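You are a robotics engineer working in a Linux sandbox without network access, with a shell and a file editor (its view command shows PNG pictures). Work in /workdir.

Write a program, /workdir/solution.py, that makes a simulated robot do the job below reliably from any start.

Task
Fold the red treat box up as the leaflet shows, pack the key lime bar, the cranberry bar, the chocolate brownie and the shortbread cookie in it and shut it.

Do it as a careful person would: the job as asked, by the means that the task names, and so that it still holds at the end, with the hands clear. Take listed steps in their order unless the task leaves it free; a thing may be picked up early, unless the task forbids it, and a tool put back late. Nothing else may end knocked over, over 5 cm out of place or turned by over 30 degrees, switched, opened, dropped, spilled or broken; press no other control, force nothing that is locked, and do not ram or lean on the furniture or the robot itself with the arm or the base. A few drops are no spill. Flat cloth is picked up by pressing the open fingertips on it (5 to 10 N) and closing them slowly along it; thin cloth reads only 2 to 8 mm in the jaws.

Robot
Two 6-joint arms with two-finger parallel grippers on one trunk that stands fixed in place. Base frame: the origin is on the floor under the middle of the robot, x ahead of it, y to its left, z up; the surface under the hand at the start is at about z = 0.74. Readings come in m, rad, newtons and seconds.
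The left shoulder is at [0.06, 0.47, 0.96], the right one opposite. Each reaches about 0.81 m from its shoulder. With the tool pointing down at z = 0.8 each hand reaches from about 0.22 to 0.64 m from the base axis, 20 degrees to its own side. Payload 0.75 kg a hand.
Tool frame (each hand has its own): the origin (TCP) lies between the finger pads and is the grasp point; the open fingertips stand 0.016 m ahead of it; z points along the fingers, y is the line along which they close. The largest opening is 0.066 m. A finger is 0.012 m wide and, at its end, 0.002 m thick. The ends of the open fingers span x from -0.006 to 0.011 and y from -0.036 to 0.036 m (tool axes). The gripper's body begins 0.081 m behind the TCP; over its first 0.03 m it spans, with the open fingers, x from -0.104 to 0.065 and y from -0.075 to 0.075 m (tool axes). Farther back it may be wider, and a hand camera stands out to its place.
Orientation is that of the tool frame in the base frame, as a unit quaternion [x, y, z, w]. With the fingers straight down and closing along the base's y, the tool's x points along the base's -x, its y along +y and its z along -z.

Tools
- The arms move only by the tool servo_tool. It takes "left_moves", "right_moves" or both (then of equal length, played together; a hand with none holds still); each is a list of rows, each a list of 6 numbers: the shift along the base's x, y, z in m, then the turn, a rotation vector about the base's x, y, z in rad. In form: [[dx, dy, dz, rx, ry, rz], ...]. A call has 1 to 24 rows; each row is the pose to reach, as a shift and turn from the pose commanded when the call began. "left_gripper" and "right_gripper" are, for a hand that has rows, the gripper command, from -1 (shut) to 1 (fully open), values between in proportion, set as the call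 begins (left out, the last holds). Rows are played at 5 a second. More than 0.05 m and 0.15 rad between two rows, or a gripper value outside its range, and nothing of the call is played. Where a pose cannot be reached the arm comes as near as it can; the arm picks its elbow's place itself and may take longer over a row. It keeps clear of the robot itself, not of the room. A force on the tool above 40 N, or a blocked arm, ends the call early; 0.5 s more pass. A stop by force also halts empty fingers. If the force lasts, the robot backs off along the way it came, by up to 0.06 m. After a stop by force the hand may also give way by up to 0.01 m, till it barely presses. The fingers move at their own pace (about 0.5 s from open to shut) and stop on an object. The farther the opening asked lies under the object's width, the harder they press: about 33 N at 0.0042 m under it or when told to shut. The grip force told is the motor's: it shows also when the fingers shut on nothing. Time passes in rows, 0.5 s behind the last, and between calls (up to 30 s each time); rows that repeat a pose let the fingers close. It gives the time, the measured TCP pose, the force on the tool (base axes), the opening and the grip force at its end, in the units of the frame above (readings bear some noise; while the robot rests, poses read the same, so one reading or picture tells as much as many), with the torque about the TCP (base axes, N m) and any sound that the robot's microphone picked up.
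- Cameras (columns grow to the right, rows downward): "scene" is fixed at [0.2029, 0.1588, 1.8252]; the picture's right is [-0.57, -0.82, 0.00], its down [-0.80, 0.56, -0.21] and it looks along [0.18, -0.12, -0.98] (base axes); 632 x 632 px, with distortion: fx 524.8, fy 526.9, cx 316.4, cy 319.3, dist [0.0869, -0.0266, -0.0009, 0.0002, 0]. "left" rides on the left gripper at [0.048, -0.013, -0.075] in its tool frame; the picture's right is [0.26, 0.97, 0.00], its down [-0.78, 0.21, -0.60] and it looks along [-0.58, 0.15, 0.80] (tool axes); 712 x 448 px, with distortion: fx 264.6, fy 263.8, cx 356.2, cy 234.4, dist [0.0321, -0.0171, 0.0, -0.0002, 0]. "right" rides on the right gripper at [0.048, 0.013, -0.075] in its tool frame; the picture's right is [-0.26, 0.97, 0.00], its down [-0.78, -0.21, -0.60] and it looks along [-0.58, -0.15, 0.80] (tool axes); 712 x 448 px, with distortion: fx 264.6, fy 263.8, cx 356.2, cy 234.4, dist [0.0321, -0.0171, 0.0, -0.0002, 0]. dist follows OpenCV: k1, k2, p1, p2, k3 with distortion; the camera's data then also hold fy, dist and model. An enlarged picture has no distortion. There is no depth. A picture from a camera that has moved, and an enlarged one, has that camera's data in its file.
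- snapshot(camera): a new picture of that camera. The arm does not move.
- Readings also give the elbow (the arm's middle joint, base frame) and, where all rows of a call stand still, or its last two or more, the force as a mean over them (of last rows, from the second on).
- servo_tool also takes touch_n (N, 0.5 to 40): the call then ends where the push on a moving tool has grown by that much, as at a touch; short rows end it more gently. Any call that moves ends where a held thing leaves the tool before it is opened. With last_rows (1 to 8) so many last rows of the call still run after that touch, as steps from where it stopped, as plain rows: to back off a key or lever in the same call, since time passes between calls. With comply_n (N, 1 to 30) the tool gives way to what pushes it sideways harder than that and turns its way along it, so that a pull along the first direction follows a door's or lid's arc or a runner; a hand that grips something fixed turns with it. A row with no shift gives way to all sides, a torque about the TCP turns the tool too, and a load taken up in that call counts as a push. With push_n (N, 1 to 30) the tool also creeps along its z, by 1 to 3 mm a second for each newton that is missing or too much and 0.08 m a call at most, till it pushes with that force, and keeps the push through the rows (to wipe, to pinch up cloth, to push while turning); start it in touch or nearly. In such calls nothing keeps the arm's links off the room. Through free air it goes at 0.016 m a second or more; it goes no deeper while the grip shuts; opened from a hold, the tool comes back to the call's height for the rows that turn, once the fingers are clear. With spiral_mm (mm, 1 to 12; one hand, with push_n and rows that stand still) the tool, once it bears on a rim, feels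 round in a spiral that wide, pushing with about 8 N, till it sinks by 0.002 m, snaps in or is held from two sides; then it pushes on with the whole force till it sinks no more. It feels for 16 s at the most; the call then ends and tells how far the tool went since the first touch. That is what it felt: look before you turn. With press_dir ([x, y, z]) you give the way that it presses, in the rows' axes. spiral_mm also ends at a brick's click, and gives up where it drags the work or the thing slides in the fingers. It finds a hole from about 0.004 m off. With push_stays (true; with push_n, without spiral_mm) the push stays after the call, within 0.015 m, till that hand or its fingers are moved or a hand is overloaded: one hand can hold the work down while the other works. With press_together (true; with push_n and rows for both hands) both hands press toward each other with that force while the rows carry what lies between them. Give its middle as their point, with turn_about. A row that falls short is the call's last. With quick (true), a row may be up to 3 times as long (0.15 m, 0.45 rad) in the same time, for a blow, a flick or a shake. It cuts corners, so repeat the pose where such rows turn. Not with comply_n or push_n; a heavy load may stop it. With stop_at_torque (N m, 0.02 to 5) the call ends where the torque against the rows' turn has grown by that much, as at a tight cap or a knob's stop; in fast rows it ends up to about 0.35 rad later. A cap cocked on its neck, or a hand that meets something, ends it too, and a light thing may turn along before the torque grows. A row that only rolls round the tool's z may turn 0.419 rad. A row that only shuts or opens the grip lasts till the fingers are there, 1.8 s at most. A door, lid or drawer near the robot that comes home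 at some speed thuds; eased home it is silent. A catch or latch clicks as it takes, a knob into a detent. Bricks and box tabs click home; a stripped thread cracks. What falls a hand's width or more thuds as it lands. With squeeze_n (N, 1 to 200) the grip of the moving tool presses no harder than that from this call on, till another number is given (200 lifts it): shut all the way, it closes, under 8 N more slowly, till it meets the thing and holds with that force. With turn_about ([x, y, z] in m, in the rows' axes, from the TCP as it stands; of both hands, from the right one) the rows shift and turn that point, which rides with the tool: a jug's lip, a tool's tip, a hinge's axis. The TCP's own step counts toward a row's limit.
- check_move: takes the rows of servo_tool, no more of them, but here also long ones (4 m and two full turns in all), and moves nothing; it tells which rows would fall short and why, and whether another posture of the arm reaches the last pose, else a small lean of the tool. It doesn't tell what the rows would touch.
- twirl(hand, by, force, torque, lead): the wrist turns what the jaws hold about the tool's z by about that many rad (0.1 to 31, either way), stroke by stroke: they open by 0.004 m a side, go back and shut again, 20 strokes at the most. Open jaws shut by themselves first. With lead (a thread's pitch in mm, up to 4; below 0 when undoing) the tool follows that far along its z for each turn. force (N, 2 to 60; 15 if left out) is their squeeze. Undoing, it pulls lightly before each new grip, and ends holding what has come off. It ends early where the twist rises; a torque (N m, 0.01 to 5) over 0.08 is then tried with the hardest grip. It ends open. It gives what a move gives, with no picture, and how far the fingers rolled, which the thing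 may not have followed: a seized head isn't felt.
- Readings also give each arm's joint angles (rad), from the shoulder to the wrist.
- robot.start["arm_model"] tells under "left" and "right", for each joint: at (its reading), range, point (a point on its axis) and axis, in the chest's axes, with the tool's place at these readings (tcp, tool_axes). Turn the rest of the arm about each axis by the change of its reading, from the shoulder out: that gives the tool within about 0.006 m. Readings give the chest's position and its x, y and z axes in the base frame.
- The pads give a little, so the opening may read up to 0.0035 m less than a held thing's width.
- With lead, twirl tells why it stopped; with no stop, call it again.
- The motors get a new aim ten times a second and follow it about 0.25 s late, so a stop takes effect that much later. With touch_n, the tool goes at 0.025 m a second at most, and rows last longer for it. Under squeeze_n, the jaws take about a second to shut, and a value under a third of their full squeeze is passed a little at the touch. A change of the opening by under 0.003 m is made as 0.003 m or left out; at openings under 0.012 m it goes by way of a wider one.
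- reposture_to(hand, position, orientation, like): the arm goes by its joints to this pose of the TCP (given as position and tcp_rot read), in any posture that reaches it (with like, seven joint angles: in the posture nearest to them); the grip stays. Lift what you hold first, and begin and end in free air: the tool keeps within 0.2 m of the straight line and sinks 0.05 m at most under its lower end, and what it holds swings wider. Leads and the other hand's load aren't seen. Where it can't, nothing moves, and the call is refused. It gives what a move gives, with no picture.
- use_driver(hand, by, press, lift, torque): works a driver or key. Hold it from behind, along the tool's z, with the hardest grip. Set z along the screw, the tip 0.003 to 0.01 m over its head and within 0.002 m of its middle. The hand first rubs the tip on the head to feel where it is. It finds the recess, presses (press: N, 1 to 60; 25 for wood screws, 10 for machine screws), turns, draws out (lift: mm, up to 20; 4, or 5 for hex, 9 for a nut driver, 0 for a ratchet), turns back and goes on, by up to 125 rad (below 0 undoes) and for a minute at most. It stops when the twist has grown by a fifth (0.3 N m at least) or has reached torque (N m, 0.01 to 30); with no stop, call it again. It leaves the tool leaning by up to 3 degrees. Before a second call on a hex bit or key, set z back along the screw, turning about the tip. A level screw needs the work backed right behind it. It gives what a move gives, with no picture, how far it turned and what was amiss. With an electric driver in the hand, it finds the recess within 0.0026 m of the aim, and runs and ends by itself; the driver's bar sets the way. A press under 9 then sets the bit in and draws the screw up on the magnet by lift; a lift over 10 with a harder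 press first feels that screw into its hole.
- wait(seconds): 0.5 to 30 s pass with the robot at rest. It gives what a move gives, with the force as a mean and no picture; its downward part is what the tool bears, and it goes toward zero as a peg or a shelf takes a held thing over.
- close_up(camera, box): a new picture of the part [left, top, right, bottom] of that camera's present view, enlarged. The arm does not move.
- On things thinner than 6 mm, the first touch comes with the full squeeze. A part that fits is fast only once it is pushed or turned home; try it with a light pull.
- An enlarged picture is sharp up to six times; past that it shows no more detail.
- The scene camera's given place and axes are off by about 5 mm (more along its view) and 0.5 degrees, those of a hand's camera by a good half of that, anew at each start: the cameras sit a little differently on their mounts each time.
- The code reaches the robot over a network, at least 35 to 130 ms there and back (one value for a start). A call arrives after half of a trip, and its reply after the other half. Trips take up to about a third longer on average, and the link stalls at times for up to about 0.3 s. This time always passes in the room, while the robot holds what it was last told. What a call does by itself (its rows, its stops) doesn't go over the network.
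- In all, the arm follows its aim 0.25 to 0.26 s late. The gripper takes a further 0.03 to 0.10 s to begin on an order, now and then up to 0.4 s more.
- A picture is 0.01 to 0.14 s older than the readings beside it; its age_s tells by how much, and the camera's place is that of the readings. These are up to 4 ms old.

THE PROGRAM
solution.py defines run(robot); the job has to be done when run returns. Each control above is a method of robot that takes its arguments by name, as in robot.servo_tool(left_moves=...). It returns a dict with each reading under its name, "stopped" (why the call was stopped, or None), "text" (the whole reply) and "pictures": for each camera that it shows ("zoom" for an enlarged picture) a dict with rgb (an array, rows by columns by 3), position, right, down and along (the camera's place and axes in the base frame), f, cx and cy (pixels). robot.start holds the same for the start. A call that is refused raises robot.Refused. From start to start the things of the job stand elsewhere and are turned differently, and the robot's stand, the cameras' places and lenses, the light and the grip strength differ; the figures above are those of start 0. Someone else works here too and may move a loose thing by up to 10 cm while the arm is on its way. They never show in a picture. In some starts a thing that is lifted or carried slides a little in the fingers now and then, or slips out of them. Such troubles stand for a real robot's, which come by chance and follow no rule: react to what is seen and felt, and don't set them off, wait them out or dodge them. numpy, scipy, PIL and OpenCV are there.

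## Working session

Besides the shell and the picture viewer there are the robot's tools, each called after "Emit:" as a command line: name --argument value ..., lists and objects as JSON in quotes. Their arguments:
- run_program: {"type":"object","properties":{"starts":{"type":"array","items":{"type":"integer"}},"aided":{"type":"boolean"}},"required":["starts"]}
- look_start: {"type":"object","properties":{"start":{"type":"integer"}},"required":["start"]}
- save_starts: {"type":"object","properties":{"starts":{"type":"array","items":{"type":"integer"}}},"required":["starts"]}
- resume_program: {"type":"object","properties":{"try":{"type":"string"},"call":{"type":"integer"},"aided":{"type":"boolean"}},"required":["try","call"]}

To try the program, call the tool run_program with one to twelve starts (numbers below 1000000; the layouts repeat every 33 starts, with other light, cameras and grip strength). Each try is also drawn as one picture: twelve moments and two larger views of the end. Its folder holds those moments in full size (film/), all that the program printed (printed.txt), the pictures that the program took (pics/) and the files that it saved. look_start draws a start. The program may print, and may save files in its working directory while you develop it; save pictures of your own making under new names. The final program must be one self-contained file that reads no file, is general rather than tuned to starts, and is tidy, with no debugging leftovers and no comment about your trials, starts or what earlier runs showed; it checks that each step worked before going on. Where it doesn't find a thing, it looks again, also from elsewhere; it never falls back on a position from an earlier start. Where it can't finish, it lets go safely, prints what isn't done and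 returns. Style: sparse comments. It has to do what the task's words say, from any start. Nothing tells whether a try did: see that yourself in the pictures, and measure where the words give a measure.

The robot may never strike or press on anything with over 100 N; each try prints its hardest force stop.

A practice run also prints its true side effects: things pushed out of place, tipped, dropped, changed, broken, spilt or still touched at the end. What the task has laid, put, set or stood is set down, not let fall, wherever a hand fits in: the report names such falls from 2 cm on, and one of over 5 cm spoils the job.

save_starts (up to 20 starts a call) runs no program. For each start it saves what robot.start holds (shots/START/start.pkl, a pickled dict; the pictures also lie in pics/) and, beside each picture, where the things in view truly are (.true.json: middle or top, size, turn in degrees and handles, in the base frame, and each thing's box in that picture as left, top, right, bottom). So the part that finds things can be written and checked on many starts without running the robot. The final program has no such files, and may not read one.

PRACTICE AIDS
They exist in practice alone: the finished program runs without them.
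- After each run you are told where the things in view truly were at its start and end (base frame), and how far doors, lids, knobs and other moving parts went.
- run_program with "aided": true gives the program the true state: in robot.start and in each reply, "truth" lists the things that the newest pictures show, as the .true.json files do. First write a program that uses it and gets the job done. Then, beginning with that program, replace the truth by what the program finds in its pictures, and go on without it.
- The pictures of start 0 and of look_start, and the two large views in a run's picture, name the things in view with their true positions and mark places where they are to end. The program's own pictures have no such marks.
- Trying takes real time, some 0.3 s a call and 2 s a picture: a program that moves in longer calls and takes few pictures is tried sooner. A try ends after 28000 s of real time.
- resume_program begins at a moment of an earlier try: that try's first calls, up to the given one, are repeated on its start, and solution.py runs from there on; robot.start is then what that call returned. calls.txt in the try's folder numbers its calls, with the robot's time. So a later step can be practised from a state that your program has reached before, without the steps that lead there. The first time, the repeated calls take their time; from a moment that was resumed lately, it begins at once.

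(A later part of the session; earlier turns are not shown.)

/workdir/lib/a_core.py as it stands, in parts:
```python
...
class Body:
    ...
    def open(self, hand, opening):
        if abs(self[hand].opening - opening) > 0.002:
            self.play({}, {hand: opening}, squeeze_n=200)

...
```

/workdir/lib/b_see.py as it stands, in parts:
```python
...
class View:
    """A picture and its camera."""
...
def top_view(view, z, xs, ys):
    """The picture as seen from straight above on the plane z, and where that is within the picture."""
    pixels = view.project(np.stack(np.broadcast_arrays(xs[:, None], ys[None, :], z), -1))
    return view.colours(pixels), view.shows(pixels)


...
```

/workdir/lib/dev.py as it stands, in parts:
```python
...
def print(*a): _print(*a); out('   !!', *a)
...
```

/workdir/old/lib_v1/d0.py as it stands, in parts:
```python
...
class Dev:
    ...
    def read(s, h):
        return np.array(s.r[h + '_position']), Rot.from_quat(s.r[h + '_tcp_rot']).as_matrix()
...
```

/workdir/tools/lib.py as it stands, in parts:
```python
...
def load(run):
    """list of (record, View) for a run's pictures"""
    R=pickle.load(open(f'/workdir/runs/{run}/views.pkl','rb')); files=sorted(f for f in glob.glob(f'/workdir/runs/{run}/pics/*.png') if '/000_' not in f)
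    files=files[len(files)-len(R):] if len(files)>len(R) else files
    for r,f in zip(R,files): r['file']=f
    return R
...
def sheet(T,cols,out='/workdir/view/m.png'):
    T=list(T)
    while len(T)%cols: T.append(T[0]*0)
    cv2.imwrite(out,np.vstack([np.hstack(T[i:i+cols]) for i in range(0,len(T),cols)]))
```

Emit:
run_program --starts '[7,10,16,2,8,9]' --aided true

```text
start 7: the program ran to its end; ended at 760 s after 468 calls; force stops 1, the hardest at 40 N; side effects: none; picture: runs/057_start7/film.png
truly, at the start (base frame, m): red treat box middle [0.437, 0.155, 0.741], turned 151.0 degrees; key lime bar middle [0.52, 0.416, 0.749], turned 129.0 degrees; red treat box inside top [0.437, 0.154, 0.743], turned 151.0 degrees; cranberry bar middle [0.354, 0.374, 0.749], turned 61.0 degrees; chocolate brownie middle [0.538, 0.507, 0.749], turned 63.0 degrees; shortbread cookie middle [0.436, -0.264, 0.749], turned 26.0 degrees; red treat box right lid wing middle [0.248, 0.021, 0.741], turned to 0.0 degrees (shut 90.0, open 0.0); red treat box lid middle [0.337, -0.025, 0.741], turned to -0.0 degrees (shut 90.0, open 0.0); red treat box right back ear middle [0.29, 0.117, 0.741], turned to 0.0 degrees (shut 90.0, open 0.0); red treat box back wall middle [0.386, 0.063, 0.741], turned to -0.0 degrees (shut 90.0, open 0.0); red treat box lid flap middle [0.29, -0.109, 0.741], turned to 0.0 degrees (shut 90.0, open 0.0); red treat box left lid wing middle [0.423, -0.077, 0.741], turned to 0.0 degrees (shut 90.0, open 0.0); red treat box right front ear middle [0.394, 0.303, 0.741], turned to -0.0 degrees (shut 90.0, open 0.0); red treat box right side middle [0.341, 0.209, 0.741], turned to 0.0 degrees (shut 90.0, open 0.0); red treat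 box left back ear middle [0.482, 0.009, 0.741], turned to 0.0 degrees (shut 90.0, open 0.0); red treat box front wall middle [0.489, 0.247, 0.741], turned to -0.0 degrees (shut 90.0, open 0.0)
truly, at the end (base frame, m): red treat box middle [0.417, 0.079, 0.741], turned -179.0 degrees; key lime bar middle [0.52, 0.416, 0.749], turned 129.0 degrees; red treat box inside top [0.417, 0.077, 0.743], turned -179.0 degrees; cranberry bar middle [0.354, 0.374, 0.749], turned 61.0 degrees; chocolate brownie middle [0.538, 0.507, 0.749], turned 63.0 degrees; shortbread cookie middle [0.505, -0.334, 0.749], turned 14.0 degrees; red treat box inner wall middle [0.416, 0.193, 0.811], turned to 14.3 degrees (shut 90.0, open 0.0); red treat box lid flap middle [0.42, -0.224, 0.742], turned to 0.0 degrees (shut 90.0, open 0.0); red treat box wall top middle [0.416, 0.187, 0.785], turned to 6.2 degrees (shut 90.0, open 0.0); red treat box front wall middle [0.416, 0.173, 0.762], turned to 57.9 degrees (shut 90.0, open 0.0); red treat box left front ear middle [0.483, 0.161, 0.773], turned to 82.3 degrees (shut 90.0, open 0.0); red treat box right front ear middle [0.35, 0.159, 0.773], turned to 85.3 degrees (shut 90.0, open 0.0); red treat box lid middle [0.419, -0.128, 0.742], turned to -0.0 degrees (shut 90.0, open 0.0); red treat box right lid wing middle [0.319, -0.132, 0.742], turned to 0.3 degrees (shut 90.0, open 0.0); red treat box left lid wing middle [0.519, -0.13, 0.742], turned to 0.3 degrees (shut 90.0, open 0.0); red treat box left side middle [0.511, 0.08, 0.764], turned to 71.7 degrees (shut 90.0, open 0.0)
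truly, parts that move: red treat box right lid wing turns from 90 (shut) to 0 (open) degrees: 0 at the start, 0 to 0.4 on the way, 0.3 at the end; red treat box lid turns from 90 (shut) to 0 (open) degrees: -0 at the start, -0.4 to 0.2 on the way, -0 at the end; red treat box right back ear turns from 90 (shut) to 0 (open) degrees: 0 at the start, -48.1 to 153.6 on the way, 89.9 at the end; red treat box back wall turns from 90 (shut) to 0 (open) degrees: -0 at the start, -0.2 to 0.4 on the way, 0 at the end; red treat box lid flap turns from 90 (shut) to 0 (open) degrees: 0 at the start, 0 to 0 on the way, 0 at the end; red treat box left lid wing turns from 90 (shut) to 0 (open) degrees: 0 at the start, 0 to 0.5 on the way, 0.3 at the end; red treat box right front ear turns from 90 (shut) to 0 (open) degrees: -0 at the start, -48.1 to 148.2 on the way, 85.3 at the end; red treat box right side turns from 90 (shut) to 0 (open) degrees: 0 at the start, 0 to 151.7 on the way, 72.6 at the end
stand the front wall up: stopped in row 5 (left hand): the force on the tool passed its limit at 40 N (the readings are from after the stop); the commanded pose is now the measured one
STOPPED fold_front could not lock the front wall's tabs

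start 10: the program ran to its end; ended at 898 s after 516 calls; force stops 0; side effects: none; picture: runs/057_start10/film.png
truly, at the start (base frame, m): red treat box middle [0.399, 0.095, 0.741], turned -174.0 degrees; key lime bar middle [0.644, 0.307, 0.749], turned -168.0 degrees; red treat box inside top [0.4, 0.094, 0.743], turned -174.0 degrees; cranberry bar middle [0.483, 0.35, 0.749], turned 171.0 degrees; chocolate brownie middle [0.627, 0.401, 0.749], turned 119.0 degrees; shortbread cookie middle [0.599, -0.368, 0.749], turned 83.0 degrees; red treat box right back ear middle [0.301, -0.021, 0.741], turned to 0.0 degrees (shut 90.0, open 0.0); red treat box right side middle [0.289, 0.084, 0.741], turned to 0.0 degrees (shut 90.0, open 0.0); red treat box right lid wing middle [0.322, -0.123, 0.741], turned to 0.0 degrees (shut 90.0, open 0.0); red treat box back wall middle [0.411, -0.01, 0.741], turned to -0.0 degrees (shut 90.0, open 0.0); red treat box left front ear middle [0.498, 0.214, 0.741], turned to -0.0 degrees (shut 90.0, open 0.0); red treat box inner wall middle [0.383, 0.255, 0.741], turned to 0.0 degrees (shut 90.0, open 0.0); red treat box wall top middle [0.385, 0.228, 0.741], turned to -0.0 degrees (shut 90.0, open 0.0); red treat box lid middle [0.421, -0.11, 0.741], turned to 0.0 degrees (shut 90.0, open 0.0); red treat box front wall middle [0.388, 0.201, 0.741], turned to -0.0 degrees (shut 90.0, open 0.0); red treat box right front ear middle [0.278, 0.191, 0.741], turned to -0.0 degrees (shut 90.0, open 0.0)
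truly, at the end (base frame, m): red treat box middle [0.432, 0.072, 0.741], turned -173.0 degrees; red treat box wall top middle [0.422, 0.15, 0.79], turned to 83.5 degrees (shut 90.0, open 0.0); red treat box front wall middle [0.422, 0.154, 0.766], turned to 89.4 degrees (shut 90.0, open 0.0); red treat box lid flap middle [0.423, 0.142, 0.78], turned to 89.5 degrees (shut 90.0, open 0.0); red treat box inner wall middle [0.422, 0.147, 0.767], turned to 95.6 degrees (shut 90.0, open 0.0); red treat box lid middle [0.433, 0.065, 0.794], turned to 89.2 degrees (shut 90.0, open 0.0); flashlight battery middle [0.549, 0.744, 0.889], turned -90.0 degrees; red treat box left side middle [0.518, 0.083, 0.766], turned to 89.7 degrees (shut 90.0, open 0.0); red treat box right lid wing middle [0.35, 0.059, 0.776], turned to 87.6 degrees (shut 90.0, open 0.0); red treat box right side middle [0.345, 0.062, 0.766], turned to 89.1 degrees (shut 90.0, open 0.0); red treat box right back ear middle [0.382, -0.013, 0.766], turned to 89.4 degrees (shut 90.0, open 0.0); red treat box back wall middle [0.442, -0.01, 0.766], turned to 87.1 degrees (shut 90.0, open 0.0)
truly, parts that move: red treat box right back ear turns from 90 (shut) to 0 (open) degrees: 0 at the start, -42.3 to 152.8 on the way, 89.4 at the end; red treat box right side turns from 90 (shut) to 0 (open) degrees: 0 at the start, 0 to 150.1 on the way, 89.1 at the end; red treat box right lid wing turns from 90 (shut) to 0 (open) degrees: 0 at the start, 0 to 161.5 on the way, 87.6 at the end; red treat box back wall turns from 90 (shut) to 0 (open) degrees: -0 at the start, -1 to 90.5 on the way, 87.1 at the end; red treat box left front ear turns from 90 (shut) to 0 (open) degrees: -0 at the start, -38.4 to 138.9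 on the way, 89.6 at the end; red treat box inner wall turns from 90 (shut) to 0 (open) degrees: 0 at the start, 0 to 108.3 on the way, 95.6 at the end; red treat box wall top turns from 90 (shut) to 0 (open) degrees: -0 at the start, -4.2 to 97.8 on the way, 83.5 at the end; red treat box lid turns from 90 (shut) to 0 (open) degrees: 0 at the start, -1.2 to 91.6 on the way, 89.2 at the end
pack the cranberry bar: stopped in row 13 (left hand): the held thing left the tool; the commanded pose is now the measured one
DONE shut c516 t898

start 16: the program ran to its end; ended at 1046 s after 658 calls; force stops 0; side effects: none; picture: runs/057_start16/film.png
truly, at the start (base frame, m): red treat box middle [0.424, 0.048, 0.741], turned 170.0 degrees; key lime bar middle [0.355, 0.351, 0.749], turned 153.0 degrees; red treat box inside top [0.423, 0.046, 0.743], turned 170.0 degrees; cranberry bar middle [0.52, 0.352, 0.749], turned -73.0 degrees; chocolate brownie middle [0.462, 0.434, 0.749], turned 91.0 degrees; shortbread cookie middle [0.597, -0.221, 0.749], turned 15.0 degrees; red treat box right back ear middle [0.297, -0.037, 0.741], turned to 0.0 degrees (shut 90.0, open 0.0); red treat box right side middle [0.315, 0.067, 0.741], turned to 0.0 degrees (shut 90.0, open 0.0); red treat box back wall middle [0.405, -0.057, 0.741], turned to -0.0 degrees (shut 90.0, open 0.0); red treat box right lid wing middle [0.288, -0.141, 0.741], turned to 0.0 degrees (shut 90.0, open 0.0); red treat box right front ear middle [0.333, 0.173, 0.741], turned to -0.0 degrees (shut 90.0, open 0.0); red treat box lid middle [0.388, -0.156, 0.741], turned to 0.0 degrees (shut 90.0, open 0.0); red treat box inner wall middle [0.451, 0.205, 0.741], turned to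 0.0 degrees (shut 90.0, open 0.0); red treat box front wall middle [0.442, 0.152, 0.741], turned to -0.0 degrees (shut 90.0, open 0.0); red treat box wall top middle [0.447, 0.179, 0.741], turned to -0.0 degrees (shut 90.0, open 0.0); red treat box left back ear middle [0.514, -0.075, 0.741], turned to 0.0 degrees (shut 90.0, open 0.0)
truly, at the end (base frame, m): red treat box middle [0.419, 0.088, 0.741], turned -171.0 degrees; key lime bar middle [0.452, 0.118, 0.752], turned 98.0 degrees; red treat box inside top [0.419, 0.087, 0.743], turned -171.0 degrees; cranberry bar middle [0.373, 0.106, 0.752], turned -78.0 degrees; chocolate brownie middle [0.458, 0.056, 0.752], turned 101.0 degrees; shortbread cookie middle [0.387, 0.049, 0.752], turned 83.0 degrees; red treat box wall top middle [0.407, 0.166, 0.79], turned to 90.0 degrees (shut 90.0, open 0.0); red treat box front wall middle [0.407, 0.169, 0.766], turned to 89.4 degrees (shut 90.0, open 0.0); red treat box inner wall middle [0.408, 0.162, 0.766], turned to 89.2 degrees (shut 90.0, open 0.0); red treat box lid flap middle [0.432, 0.003, 0.946], turned to 22.4 degrees (shut 90.0, open 0.0); red treat box lid middle [0.435, -0.016, 0.853], turned to 49.9 degrees (shut 90.0, open 0.0); red treat box left side middle [0.505, 0.101, 0.766], turned to 89.8 degrees (shut 90.0, open 0.0); red treat box right lid wing middle [0.35, -0.01, 0.854], turned to 85.8 degrees (shut 90.0, open 0.0); red treat box right side middle [0.333, 0.075, 0.766], turned to 89.2 degrees (shut 90.0, open 0.0); red treat box left lid wing middle [0.51, 0.014, 0.854], turned to 100.3 degrees (shut 90.0, open 0.0); red treat box back wall middle [0.434, -0.009, 0.759], turned to 47.0 degrees (shut 90.0, open 0.0)
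truly, parts that move: red treat box right back ear turns from 90 (shut) to 0 (open) degrees: 0 at the start, -47.4 to 150.7 on the way, 88.3 at the end; red treat box right side turns from 90 (shut) to 0 (open) degrees: 0 at the start, 0 to 151.4 on the way, 89.2 at the end; red treat box back wall turns from 90 (shut) to 0 (open) degrees: -0 at the start, -1.3 to 90.5 on the way, 47 at the end; red treat box right lid wing turns from 90 (shut) to 0 (open) degrees: 0 at the start, 0 to 162 on the way, 85.8 at the end; red treat box right front ear turns from 90 (shut) to 0 (open) degrees: -0 at the start, -47.4 to 144.8 on the way, 89.6 at the end; red treat box lid turns from 90 (shut) to 0 (open) degrees: 0 at the start, -1.2 to 90.4 on the way, 49.9 at the end; red treat box inner wall turns from 90 (shut) to 0 (open) degrees: 0 at the start, 0 to 116.9 on the way, 89.2 at the end; red treat box front wall turns from 90 (shut) to 0 (open) degrees: -0 at the start, -1.4 to 90.6 on the way, 89.4 at the end
shut the lid: could not slide the box into place
shut the lid: could not slide the box into place
STOPPED shut could not shut the lid

start 2: the program ran to its end; ended at 8 s after 7 calls; force stops 4, the hardest at 77 N; side effects: none; picture: runs/057_start2/film.png
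truly, at the start (base frame, m): red treat box middle [0.414, 0.131, 0.741], turned -162.0 degrees; key lime bar middle [0.58, 0.328, 0.749], turned 107.0 degrees; red treat box inside top [0.414, 0.13, 0.743], turned -162.0 degrees; cranberry bar middle [0.451, 0.403, 0.749], turned -112.0 degrees; chocolate brownie middle [0.677, 0.378, 0.749], turned 140.0 degrees; shortbread cookie middle [0.557, -0.223, 0.749], turned 67.0 degrees; flashlight battery middle [0.495, 0.661, 0.889], turned -90.0 degrees; red treat box right back ear middle [0.341, -0.003, 0.741], turned to 0.0 degrees (shut 90.0, open 0.0); red treat box right side middle [0.309, 0.097, 0.741], turned to 0.0 degrees (shut 90.0, open 0.0); red treat box right lid wing middle [0.383, -0.099, 0.741], turned to 0.0 degrees (shut 90.0, open 0.0); red treat box inner wall middle [0.364, 0.283, 0.741], turned to 0.0 degrees (shut 90.0, open 0.0); red treat box back wall middle [0.447, 0.031, 0.741], turned to -0.0 degrees (shut 90.0, open 0.0); red treat box wall top middle [0.372, 0.258, 0.741], turned to -0.0 degrees (shut 90.0, open 0.0); red treat box right front ear middle [0.275, 0.199, 0.741], turned to -0.0 degrees (shut 90.0, open 0.0); red treat box left front ear middle [0.486, 0.268, 0.741], turned to -0.0 degrees (shut 90.0, open 0.0); flashlight battery middle [0.499, 0.744, 0.889], turned -90.0 degrees
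truly, at the end (base frame, m): red treat box middle [0.414, 0.131, 0.741], turned -162.0 degrees; key lime bar middle [0.58, 0.328, 0.749], turned 107.0 degrees; red treat box inside top [0.414, 0.13, 0.743], turned -162.0 degrees; cranberry bar middle [0.451, 0.403, 0.749], turned -112.0 degrees; chocolate brownie middle [0.677, 0.378, 0.749], turned 140.0 degrees; shortbread cookie middle [0.557, -0.223, 0.749], turned 67.0 degrees; flashlight battery middle [0.495, 0.661, 0.889], turned -90.0 degrees; red treat box lid flap middle [0.508, -0.156, 0.741], turned to 0.0 degrees (shut 90.0, open 0.0); red treat box inner wall middle [0.364, 0.283, 0.741], turned to 0.0 degrees (shut 90.0, open 0.0); flashlight battery middle [0.499, 0.744, 0.889], turned -90.0 degrees; red treat box right lid wing middle [0.383, -0.099, 0.741], turned to 0.0 degrees (shut 90.0, open 0.0); red treat box wall top middle [0.372, 0.258, 0.741], turned to -0.0 degrees (shut 90.0, open 0.0); red treat box left front ear middle [0.486, 0.268, 0.741], turned to -0.0 degrees (shut 90.0, open 0.0); red treat box front wall middle [0.381, 0.232, 0.741], turned to -0.0 degrees (shut 90.0, open 0.0); red treat box lid middle [0.478, -0.065, 0.741], turned to 0.0 degrees (shut 90.0, open 0.0); flashlight battery middle [0.593, 0.741, 0.889], turned -90.0 degrees
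truly, parts that move: red treat box right back ear turns from 90 (shut) to 0 (open) degrees: 0 at the start, 0 to 0 on the way, 0 at the end; red treat box right side turns from 90 (shut) to 0 (open) degrees: 0 at the start, 0 to 0 on the way, 0 at the end; red treat box right lid wing turns from 90 (shut) to 0 (open) degrees: 0 at the start, 0 to 0 on the way, 0 at the end; red treat box inner wall turns from 90 (shut) to 0 (open) degrees: 0 at the start, 0 to 0 on the way, 0 at the end; red treat box back wall turns from 90 (shut) to 0 (open) degrees: -0 at the start, -0 to -0 on the way, -0 at the end; red treat box wall top turns from 90 (shut) to 0 (open) degrees: -0 at the start, -0 to -0 on the way, -0 at the end; red treat box right front ear turns from 90 (shut) to 0 (open) degrees: -0 at the start, -0 to -0 on the way, -0 at the end; red treat box left front ear turns from 90 (shut) to 0 (open) degrees: -0 at the start, -0 to -0 on the way, -0 at the end
STOPPED get_ready stopped (left hand): the force on the tool passed its limit at 65 N (the readings are from after the stop); the commanded pose is now the measured one
the left hand is held up: stopped (left hand): the force on the tool passed its limit at 77 N (the readings are from after the stop); the commanded pose is now the measured one
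the left hand is held up: stopped (left hand): the force on the tool passed its limit at 47 N (the readings are from after the stop); the commanded pose is now the measured one
the left hand is held up: stopped (left hand): the force on the tool passed its limit at 55 N (the readings are from after the stop); the commanded pose is now the measured one

start 8: the program ran to its end; ended at 955 s after 589 calls; force stops 0; side effects: none; picture: runs/057_start8/film.png
truly, at the start (base frame, m): red treat box middle [0.472, 0.058, 0.741], turned 161.0 degrees; key lime bar middle [0.386, 0.405, 0.749], turned 138.0 degrees; red treat box inside top [0.472, 0.056, 0.743], turned 161.0 degrees; cranberry bar middle [0.451, 0.309, 0.749], turned 117.0 degrees; chocolate brownie middle [0.335, 0.28, 0.749], turned -26.0 degrees; shortbread cookie middle [0.382, -0.364, 0.749], turned 59.0 degrees; red treat box right back ear middle [0.333, -0.005, 0.741], turned to 0.0 degrees (shut 90.0, open 0.0); red treat box right lid wing middle [0.308, -0.107, 0.741], turned to 0.0 degrees (shut 90.0, open 0.0); red treat box back wall middle [0.437, -0.042, 0.741], turned to -0.0 degrees (shut 90.0, open 0.0); red treat box lid middle [0.404, -0.137, 0.741], turned to 0.0 degrees (shut 90.0, open 0.0); red treat box right side middle [0.368, 0.094, 0.741], turned to 0.0 degrees (shut 90.0, open 0.0); red treat box lid flap middle [0.372, -0.228, 0.741], turned to 0.0 degrees (shut 90.0, open 0.0); red treat box left lid wing middle [0.498, -0.173, 0.741], turned to 0.0 degrees (shut 90.0, open 0.0); red treat box left back ear middle [0.542, -0.078, 0.741], turned to 0.0 degrees (shut 90.0, open 0.0); red treat box right front ear middle [0.403, 0.196, 0.741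], turned to -0.0 degrees (shut 90.0, open 0.0); red treat box inner wall middle [0.525, 0.209, 0.741], turned to 0.0 degrees (shut 90.0, open 0.0)
truly, at the end (base frame, m): red treat box middle [0.425, 0.079, 0.742], turned -179.0 degrees; key lime bar middle [0.386, 0.405, 0.749], turned 138.0 degrees; red treat box inside top [0.425, 0.077, 0.743], turned -179.0 degrees; cranberry bar middle [0.479, 0.371, 0.749], turned 167.0 degrees; chocolate brownie middle [0.554, 0.321, 0.749], turned -17.0 degrees; shortbread cookie middle [0.382, -0.364, 0.749], turned 59.0 degrees; red treat box lid flap middle [0.43, -0.223, 0.742], turned to 0.0 degrees (shut 90.0, open 0.0); red treat box wall top middle [0.423, 0.19, 0.783], turned to 34.7 degrees (shut 90.0, open 0.0); red treat box inner wall middle [0.424, 0.168, 0.794], turned to 74.0 degrees (shut 90.0, open 0.0); flashlight battery middle [0.545, 0.661, 0.889], turned -90.0 degrees; red treat box front wall middle [0.423, 0.175, 0.761], turned to 52.2 degrees (shut 90.0, open 0.0); red treat box left front ear middle [0.482, 0.16, 0.767], turned to 85.4 degrees (shut 90.0, open 0.0); red treat box right front ear middle [0.365, 0.158, 0.767], turned to 85.3 degrees (shut 90.0, open 0.0); red treat box lid middle [0.428, -0.127, 0.741], turned to 0.0 degrees (shut 90.0, open 0.0); red treat box right lid wing middle [0.328, -0.132, 0.742], turned to 0.2 degrees (shut 90.0, open 0.0); red treat box left lid wing middle [0.529, -0.129, 0.742], turned to 0.2 degrees (shut 90.0, open 0.0)
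truly, parts that move: red treat box right back ear turns from 90 (shut) to 0 (open) degrees: 0 at the start, -27.9 to 151.2 on the way, 88.2 at the end; red treat box right lid wing turns from 90 (shut) to 0 (open) degrees: 0 at the start, 0 to 0.4 on the way, 0.2 at the end; red treat box back wall turns from 90 (shut) to 0 (open) degrees: -0 at the start, -1.2 to 4.8 on the way, -0 at the end; red treat box lid turns from 90 (shut) to 0 (open) degrees: 0 at the start, -0.5 to 0.2 on the way, 0 at the end; red treat box right side turns from 90 (shut) to 0 (open) degrees: 0 at the start, 0 to 146.7 on the way, 87.4 at the end; red treat box lid flap turns from 90 (shut) to 0 (open) degrees: 0 at the start, 0 to 0.1 on the way, 0 at the end; red treat box left lid wing turns from 90 (shut) to 0 (open) degrees: 0 at the start, 0 to 0.4 on the way, 0.2 at the end; red treat box left back ear turns from 90 (shut) to 0 (open) degrees: 0 at the start, -30.9 to 146.2 on the way, 85 at the end
STOPPED fold_front could not lock the front wall's tabs

start 9: the program ran to its end; ended at 983 s after 565 calls; force stops 0; side effects: none; picture: runs/057_start9/film.png
truly, at the start (base frame, m): red treat box middle [0.399, 0.143, 0.741], turned 165.0 degrees; key lime bar middle [0.613, 0.347, 0.749], turned -46.0 degrees; red treat box inside top [0.399, 0.141, 0.743], turned 165.0 degrees; cranberry bar middle [0.516, 0.334, 0.749], turned -16.0 degrees; chocolate brownie middle [0.402, 0.406, 0.749], turned -63.0 degrees; shortbread cookie middle [0.466, -0.259, 0.749], turned 55.0 degrees; red treat box lid middle [0.346, -0.056, 0.741], turned to -0.0 degrees (shut 90.0, open 0.0); red treat box back wall middle [0.372, 0.041, 0.741], turned to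 -0.0 degrees (shut 90.0, open 0.0); red treat box right lid wing middle [0.249, -0.033, 0.741], turned to 0.0 degrees (shut 90.0, open 0.0); red treat box left lid wing middle [0.443, -0.085, 0.741], turned to 0.0 degrees (shut 90.0, open 0.0); red treat box lid flap middle [0.322, -0.149, 0.741], turned to 0.0 degrees (shut 90.0, open 0.0); red treat box right back ear middle [0.266, 0.07, 0.741], turned to 0.0 degrees (shut 90.0, open 0.0); flashlight battery middle [0.546, 0.58, 0.889], turned -90.0 degrees; red treat box left back ear middle [0.479, 0.013, 0.741], turned to 0.0 degrees (shut 90.0, open 0.0); red treat box inner wall middle [0.441, 0.298, 0.741], turned to 0.0 degrees (shut 90.0, open 0.0); red treat box wall top middle [0.434, 0.272, 0.741], turned to -0.0 degrees (shut 90.0, open 0.0)
truly, at the end (base frame, m): red treat box middle [0.419, 0.1, 0.741], turned 180.0 degrees; red treat box inside top [0.419, 0.099, 0.743], turned 180.0 degrees; red treat box wall top middle [0.419, 0.179, 0.789], turned to 91.3 degrees (shut 90.0, open 0.0); red treat box front wall middle [0.419, 0.182, 0.766], turned to 89.4 degrees (shut 90.0, open 0.0); red treat box lid flap middle [0.419, 0.171, 0.772], turned to 87.6 degrees (shut 90.0, open 0.0); red treat box inner wall middle [0.419, 0.175, 0.766], turned to 87.8 degrees (shut 90.0, open 0.0); red treat box lid middle [0.419, 0.093, 0.79], turned to 91.9 degrees (shut 90.0, open 0.0); red treat box right lid wing middle [0.336, 0.097, 0.772], turned to 87.7 degrees (shut 90.0, open 0.0); red treat box left lid wing middle [0.497, 0.096, 0.772], turned to 102.0 degrees (shut 90.0, open 0.0); red treat box right side middle [0.332, 0.101, 0.766], turned to 89.3 degrees (shut 90.0, open 0.0); red treat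 box left side middle [0.506, 0.1, 0.766], turned to 89.4 degrees (shut 90.0, open 0.0); red treat box back wall middle [0.419, 0.018, 0.766], turned to 87.4 degrees (shut 90.0, open 0.0); red treat box right back ear middle [0.359, 0.022, 0.766], turned to 89.4 degrees (shut 90.0, open 0.0)
truly, parts that move: red treat box lid turns from 90 (shut) to 0 (open) degrees: -0 at the start, -1.2 to 91.9 on the way, 91.9 at the end; red treat box back wall turns from 90 (shut) to 0 (open) degrees: -0 at the start, -0.9 to 90.5 on the way, 87.4 at the end; red treat box right lid wing turns from 90 (shut) to 0 (open) degrees: 0 at the start, 0 to 160.8 on the way, 87.7 at the end; red treat box left lid wing turns from 90 (shut) to 0 (open) degrees: 0 at the start, 0 to 172 on the way, 102 at the end; red treat box lid flap turns from 90 (shut) to 0 (open) degrees: 0 at the start, 0 to 121.4 on the way, 87.6 at the end; red treat box right back ear turns from 90 (shut) to 0 (open) degrees: 0 at the start, -43.9 to 149.8 on the way, 89.4 at the end; red treat box left back ear turns from 90 (shut) to 0 (open) degrees: 0 at the start, -46.9 to 149.4 on the way, 89.4 at the end; red treat box inner wall turns from 90 (shut) to 0 (open) degrees: 0 at the start, 0 to 109.8 on the way, 87.8 at the end
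DONE shut c565 t983
```

```bash
cd /workdir
cut -c1-330 runs/057_start2/calls.txt; python3 - <<'E'
import pickle,numpy as np,cv2
L=pickle.load(open('runs/057_start2/log.pkl','rb'))
st=pickle.load(open('shots/2/start.pkl','rb')); print(st['left_position'],st['left_joint angles'],st['left_elbow'])
for l in L:
    if 'left_position' in l[2] and l[0]!='snapshot': print(l[0],l[2]['left_position'],l[2]['left_joint angles'],l[2]['left_force'],l[2]['left_elbow'])
for s in range(20):
    st=pickle.load(open(f'shots/{s}/start.pkl','rb')); print(s,np.round(st['left_position'],2),np.round(st['right_position'],2),np.round(st['left_joint angles'],1))
E
ls runs/057_start2/film
```

```text
1 0.1 s snapshot
2 0.2 s close_up
3 2.8 s reposture_to
4 4.1 s reposture_to
5 5.3 s reposture_to
6 6.5 s reposture_to
7 7.6 s reposture_to
[0.4023, 0.438, 1.0379] [0.094, -0.035, 0.0, 1.686, -0.002, 1.511, 0.093] [0.109, 0.465, 1.262]
reposture_to [0.4023, 0.438, 1.0379] [0.094, -0.035, 0.0, 1.686, -0.002, 1.511, 0.093] [0.7, -0.7, 0.3] [0.109, 0.465, 1.262]
reposture_to [0.3967, 0.4419, 1.0336] [0.091, -0.058, 0.0, 1.728, -0.012, 1.487, -0.192] [-7.7, 0.5, -3.5] [0.102, 0.466, 1.2629]
reposture_to [0.3892, 0.447, 1.0331] [0.077, -0.079, 0.0, 1.752, -0.01, 1.491, -0.316] [-9.9, 0.3, -1.9] [0.0961, 0.4668, 1.2642]
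reposture_to [0.3844, 0.4505, 1.033] [0.066, -0.087, 0.0, 1.763, -0.01, 1.501, -0.393] [-3.1, -0.7, 0.9] [0.0931, 0.468, 1.2639]
reposture_to [0.3795, 0.4566, 1.0328] [0.052, -0.103, 0.0, 1.782, -0.017, 1.497, -0.503] [-8.3, 0.3, -0.8] [0.088, 0.468, 1.265]
0 [0.46 0.39 1.03] [ 0.35 -0.04  1.  ] [0.2 0.2 0.  1.5 0.  1.5 0.2]
1 [0.34 0.24 1.06] [ 0.35 -0.02  0.99] [ 0.7  0.   0.   1.5 -0.   1.6  0.7]
2 [0.4  0.44 1.04] [0.29 0.01 1.04] [ 0.1 -0.   0.   1.7 -0.   1.5  0.1]
3 [0.37 0.39 0.98] [ 0.29 -0.01  1.  ] [ 0.2 -0.1  0.   1.9  0.   1.3  0.2]
4 [0.4  0.3  0.99] [ 0.29 -0.03  1.06] [ 0.5  0.1  0.   1.7 -0.   1.4  0.5]
5 [0.35 0.3  1.05] [ 0.28 -0.06  1.04] [ 0.5 -0.1  0.   1.7  0.   1.5  0.5]
6 [0.39 0.32 1.04] [ 0.35 -0.04  0.98] [0.4 0.  0.  1.6 0.  1.5 0.4]
7 [0.34 0.34 1.02] [0.29 0.02 0.96] [ 0.4 -0.1  0.   1.9  0.   1.4  0.4]
8 [0.41 0.39 0.97] [ 0.35 -0.06  0.97] [0.2 0.1 0.  1.8 0.  1.3 0.2]
9 [0.41 0.37 1.  ] [ 0.35 -0.04  0.97] [0.3 0.1 0.  1.7 0.  1.4 0.3]
10 [0.48 0.33 0.97] [ 0.29 -0.01  0.94] [0.3 0.3 0.  1.4 0.  1.4 0.3]
11 [0.47 0.32 0.98] [ 0.35 -0.02  0.97] [0.4 0.3 0.  1.5 0.  1.4 0.4]
12 [0.37 0.28 0.97] [ 0.29 -0.04  1.07] [0.5 0.1 0.  1.8 0.  1.3 0.5]
13 [0.44 0.4  1.03] [ 0.29 -0.03  1.07] [ 0.2  0.1  0.   1.5 -0.   1.5  0.2]
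14 [0.39 0.3  0.99] [ 0.35 -0.    0.97] [0.5 0.1 0.  1.7 0.  1.4 0.5]
15 [0.43 0.33 1.06] [ 0.35 -0.05  1.03] [0.4 0.1 0.  1.4 0.  1.6 0.4]
16 [0.42 0.34 0.98] [0.29 0.   0.94] [0.3 0.1 0.  1.7 0.  1.4 0.3]
17 [0.33 0.34 1.02] [ 0.28 -0.05  1.05] [ 0.5 -0.2  0.   1.9  0.   1.4  0.5]
18 [0.4  0.39 1.05] [ 0.29 -0.02  1.04] [ 0.2 -0.   0.   1.6 -0.   1.6  0.2]
19 [0.33 0.26 1.06] [ 0.29 -0.02  1.01] [ 0.7 -0.1  0.   1.6  0.   1.6  0.7]
00_0s.png
01_0s.png
02_0s.png
03_0s.png
04_0s.png
05_0s.png
06_5s.png
07_5s.png
08_5s.png
09_5s.png
10_8s.png
11_8s.png
```

View /workdir/runs/057_start2/film.png

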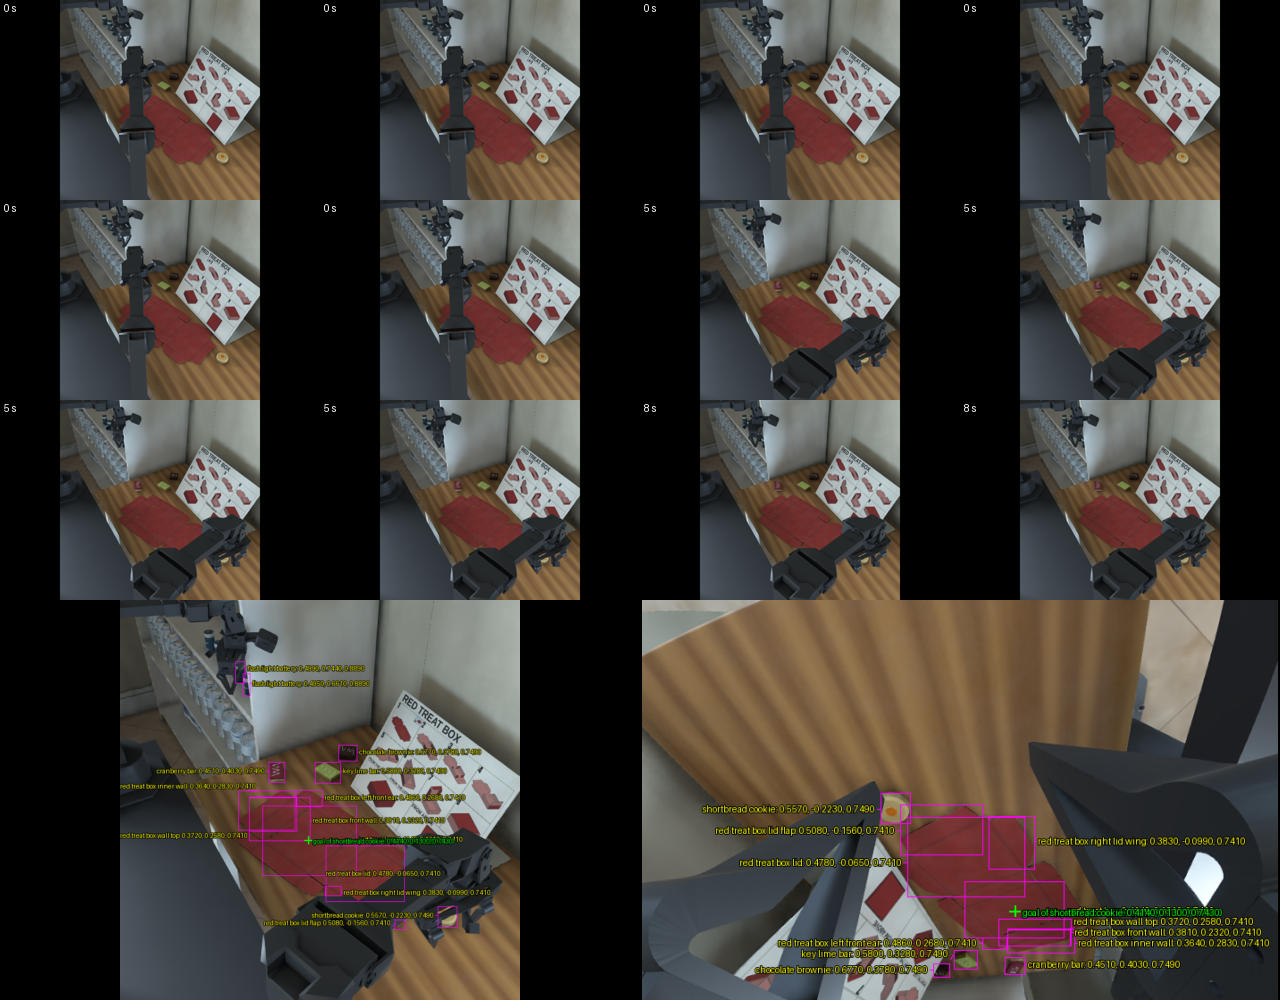

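```bash
cd /workdir && python3 - <<'E'
import cv2,numpy as np,json,glob
a=cv2.imread('shots/2/pics/000_scene.png'); b=cv2.imread('shots/2/pics/000_left.png'); c=cv2.imread('shots/2/pics/000_right.png')
g=lambda x:(255*(x/255)**0.75).astype(np.uint8)
a=cv2.resize(a[:380,:380],(896,896),interpolation=cv2.INTER_CUBIC)
cv2.imwrite('view/m.png',g(np.hstack([a,np.vstack([b,c])])))
for s in range(20):
    o=[]
    for fn in glob.glob(f'shots/{s}/pics/000_*.true.json'):
        d=json.load(open(fn)); d=d['things'] if isinstance(d,dict) else d
        o+=[(t['name'][:10],*t['centre']) for t in d if not any(k in t['name'] for k in ('treat box','bar','brownie','cookie'))]
    print(s,sorted(set(o),key=lambda t:t[2])[:3])
E
```

```text
0 [('flashlight', 0.546, 0.58, 0.889), ('flashlight', 0.545, 0.661, 0.889)]
1 []
2 [('flashlight', 0.495, 0.661, 0.889), ('flashlight', 0.499, 0.744, 0.889)]
3 []
4 []
5 []
6 []
7 []
8 []
9 [('flashlight', 0.546, 0.58, 0.889)]
10 []
11 []
12 [('flashlight', 0.546, 0.58, 0.889)]
13 []
14 [('flashlight', 0.546, 0.53, 0.889)]
15 []
16 []
17 [('flashlight', 0.546, 0.58, 0.889)]
18 []
19 []
```

View /workdir/view/m.png

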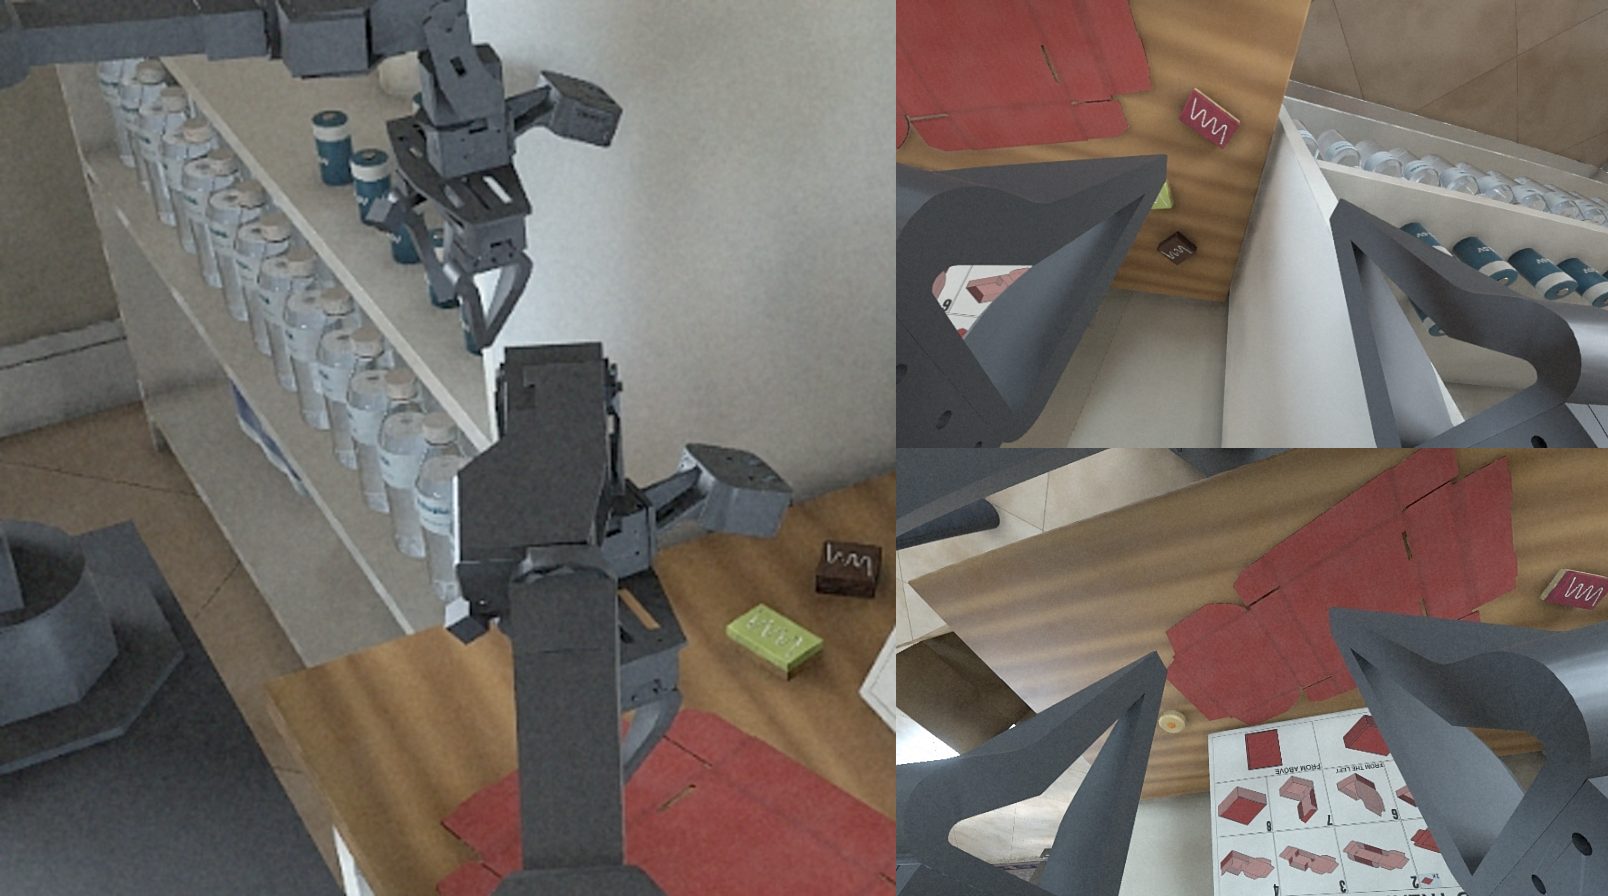

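```bash
cd /workdir && cat > /tmp/sh.py <<'E'
exec(open('/workdir/tools/lib.py').read())
T=[]; xs=np.arange(0.18,0.78,0.0025); ys=np.arange(0.30,0.70,0.0025)
for s in range(20):
    st=pickle.load(open(f'shots/{s}/start.pkl','rb')); o=[]
    for cam in ('scene','left'):
        c,seen=top_view(View(st['pictures'][cam]),0.74,xs,ys); im=(255*(c*seen[...,None]/255)**0.75).astype(np.uint8)[::-1,::-1,::-1].copy()
        for y in (0.45,0.5,0.55): j=int((ys[-1]-y)/0.0025); im[::4,j]=(255,255,0) if y==0.5 else (0,255,0)
        for x in (0.3,0.4,0.5): i=int((xs[-1]-x)/0.0025); im[i,::4]=(255,255,0) if x==0.4 else (0,255,0)
        o.append(im)
    im=np.hstack(o); cv2.putText(im,str(s),(3,18),0,0.6,(0,255,255),2); im[:,-2:]=255; im[-2:]=255; T.append(im)
sheet(T,5)
E
python3 /tmp/sh.py
```

```text
(no output)
```

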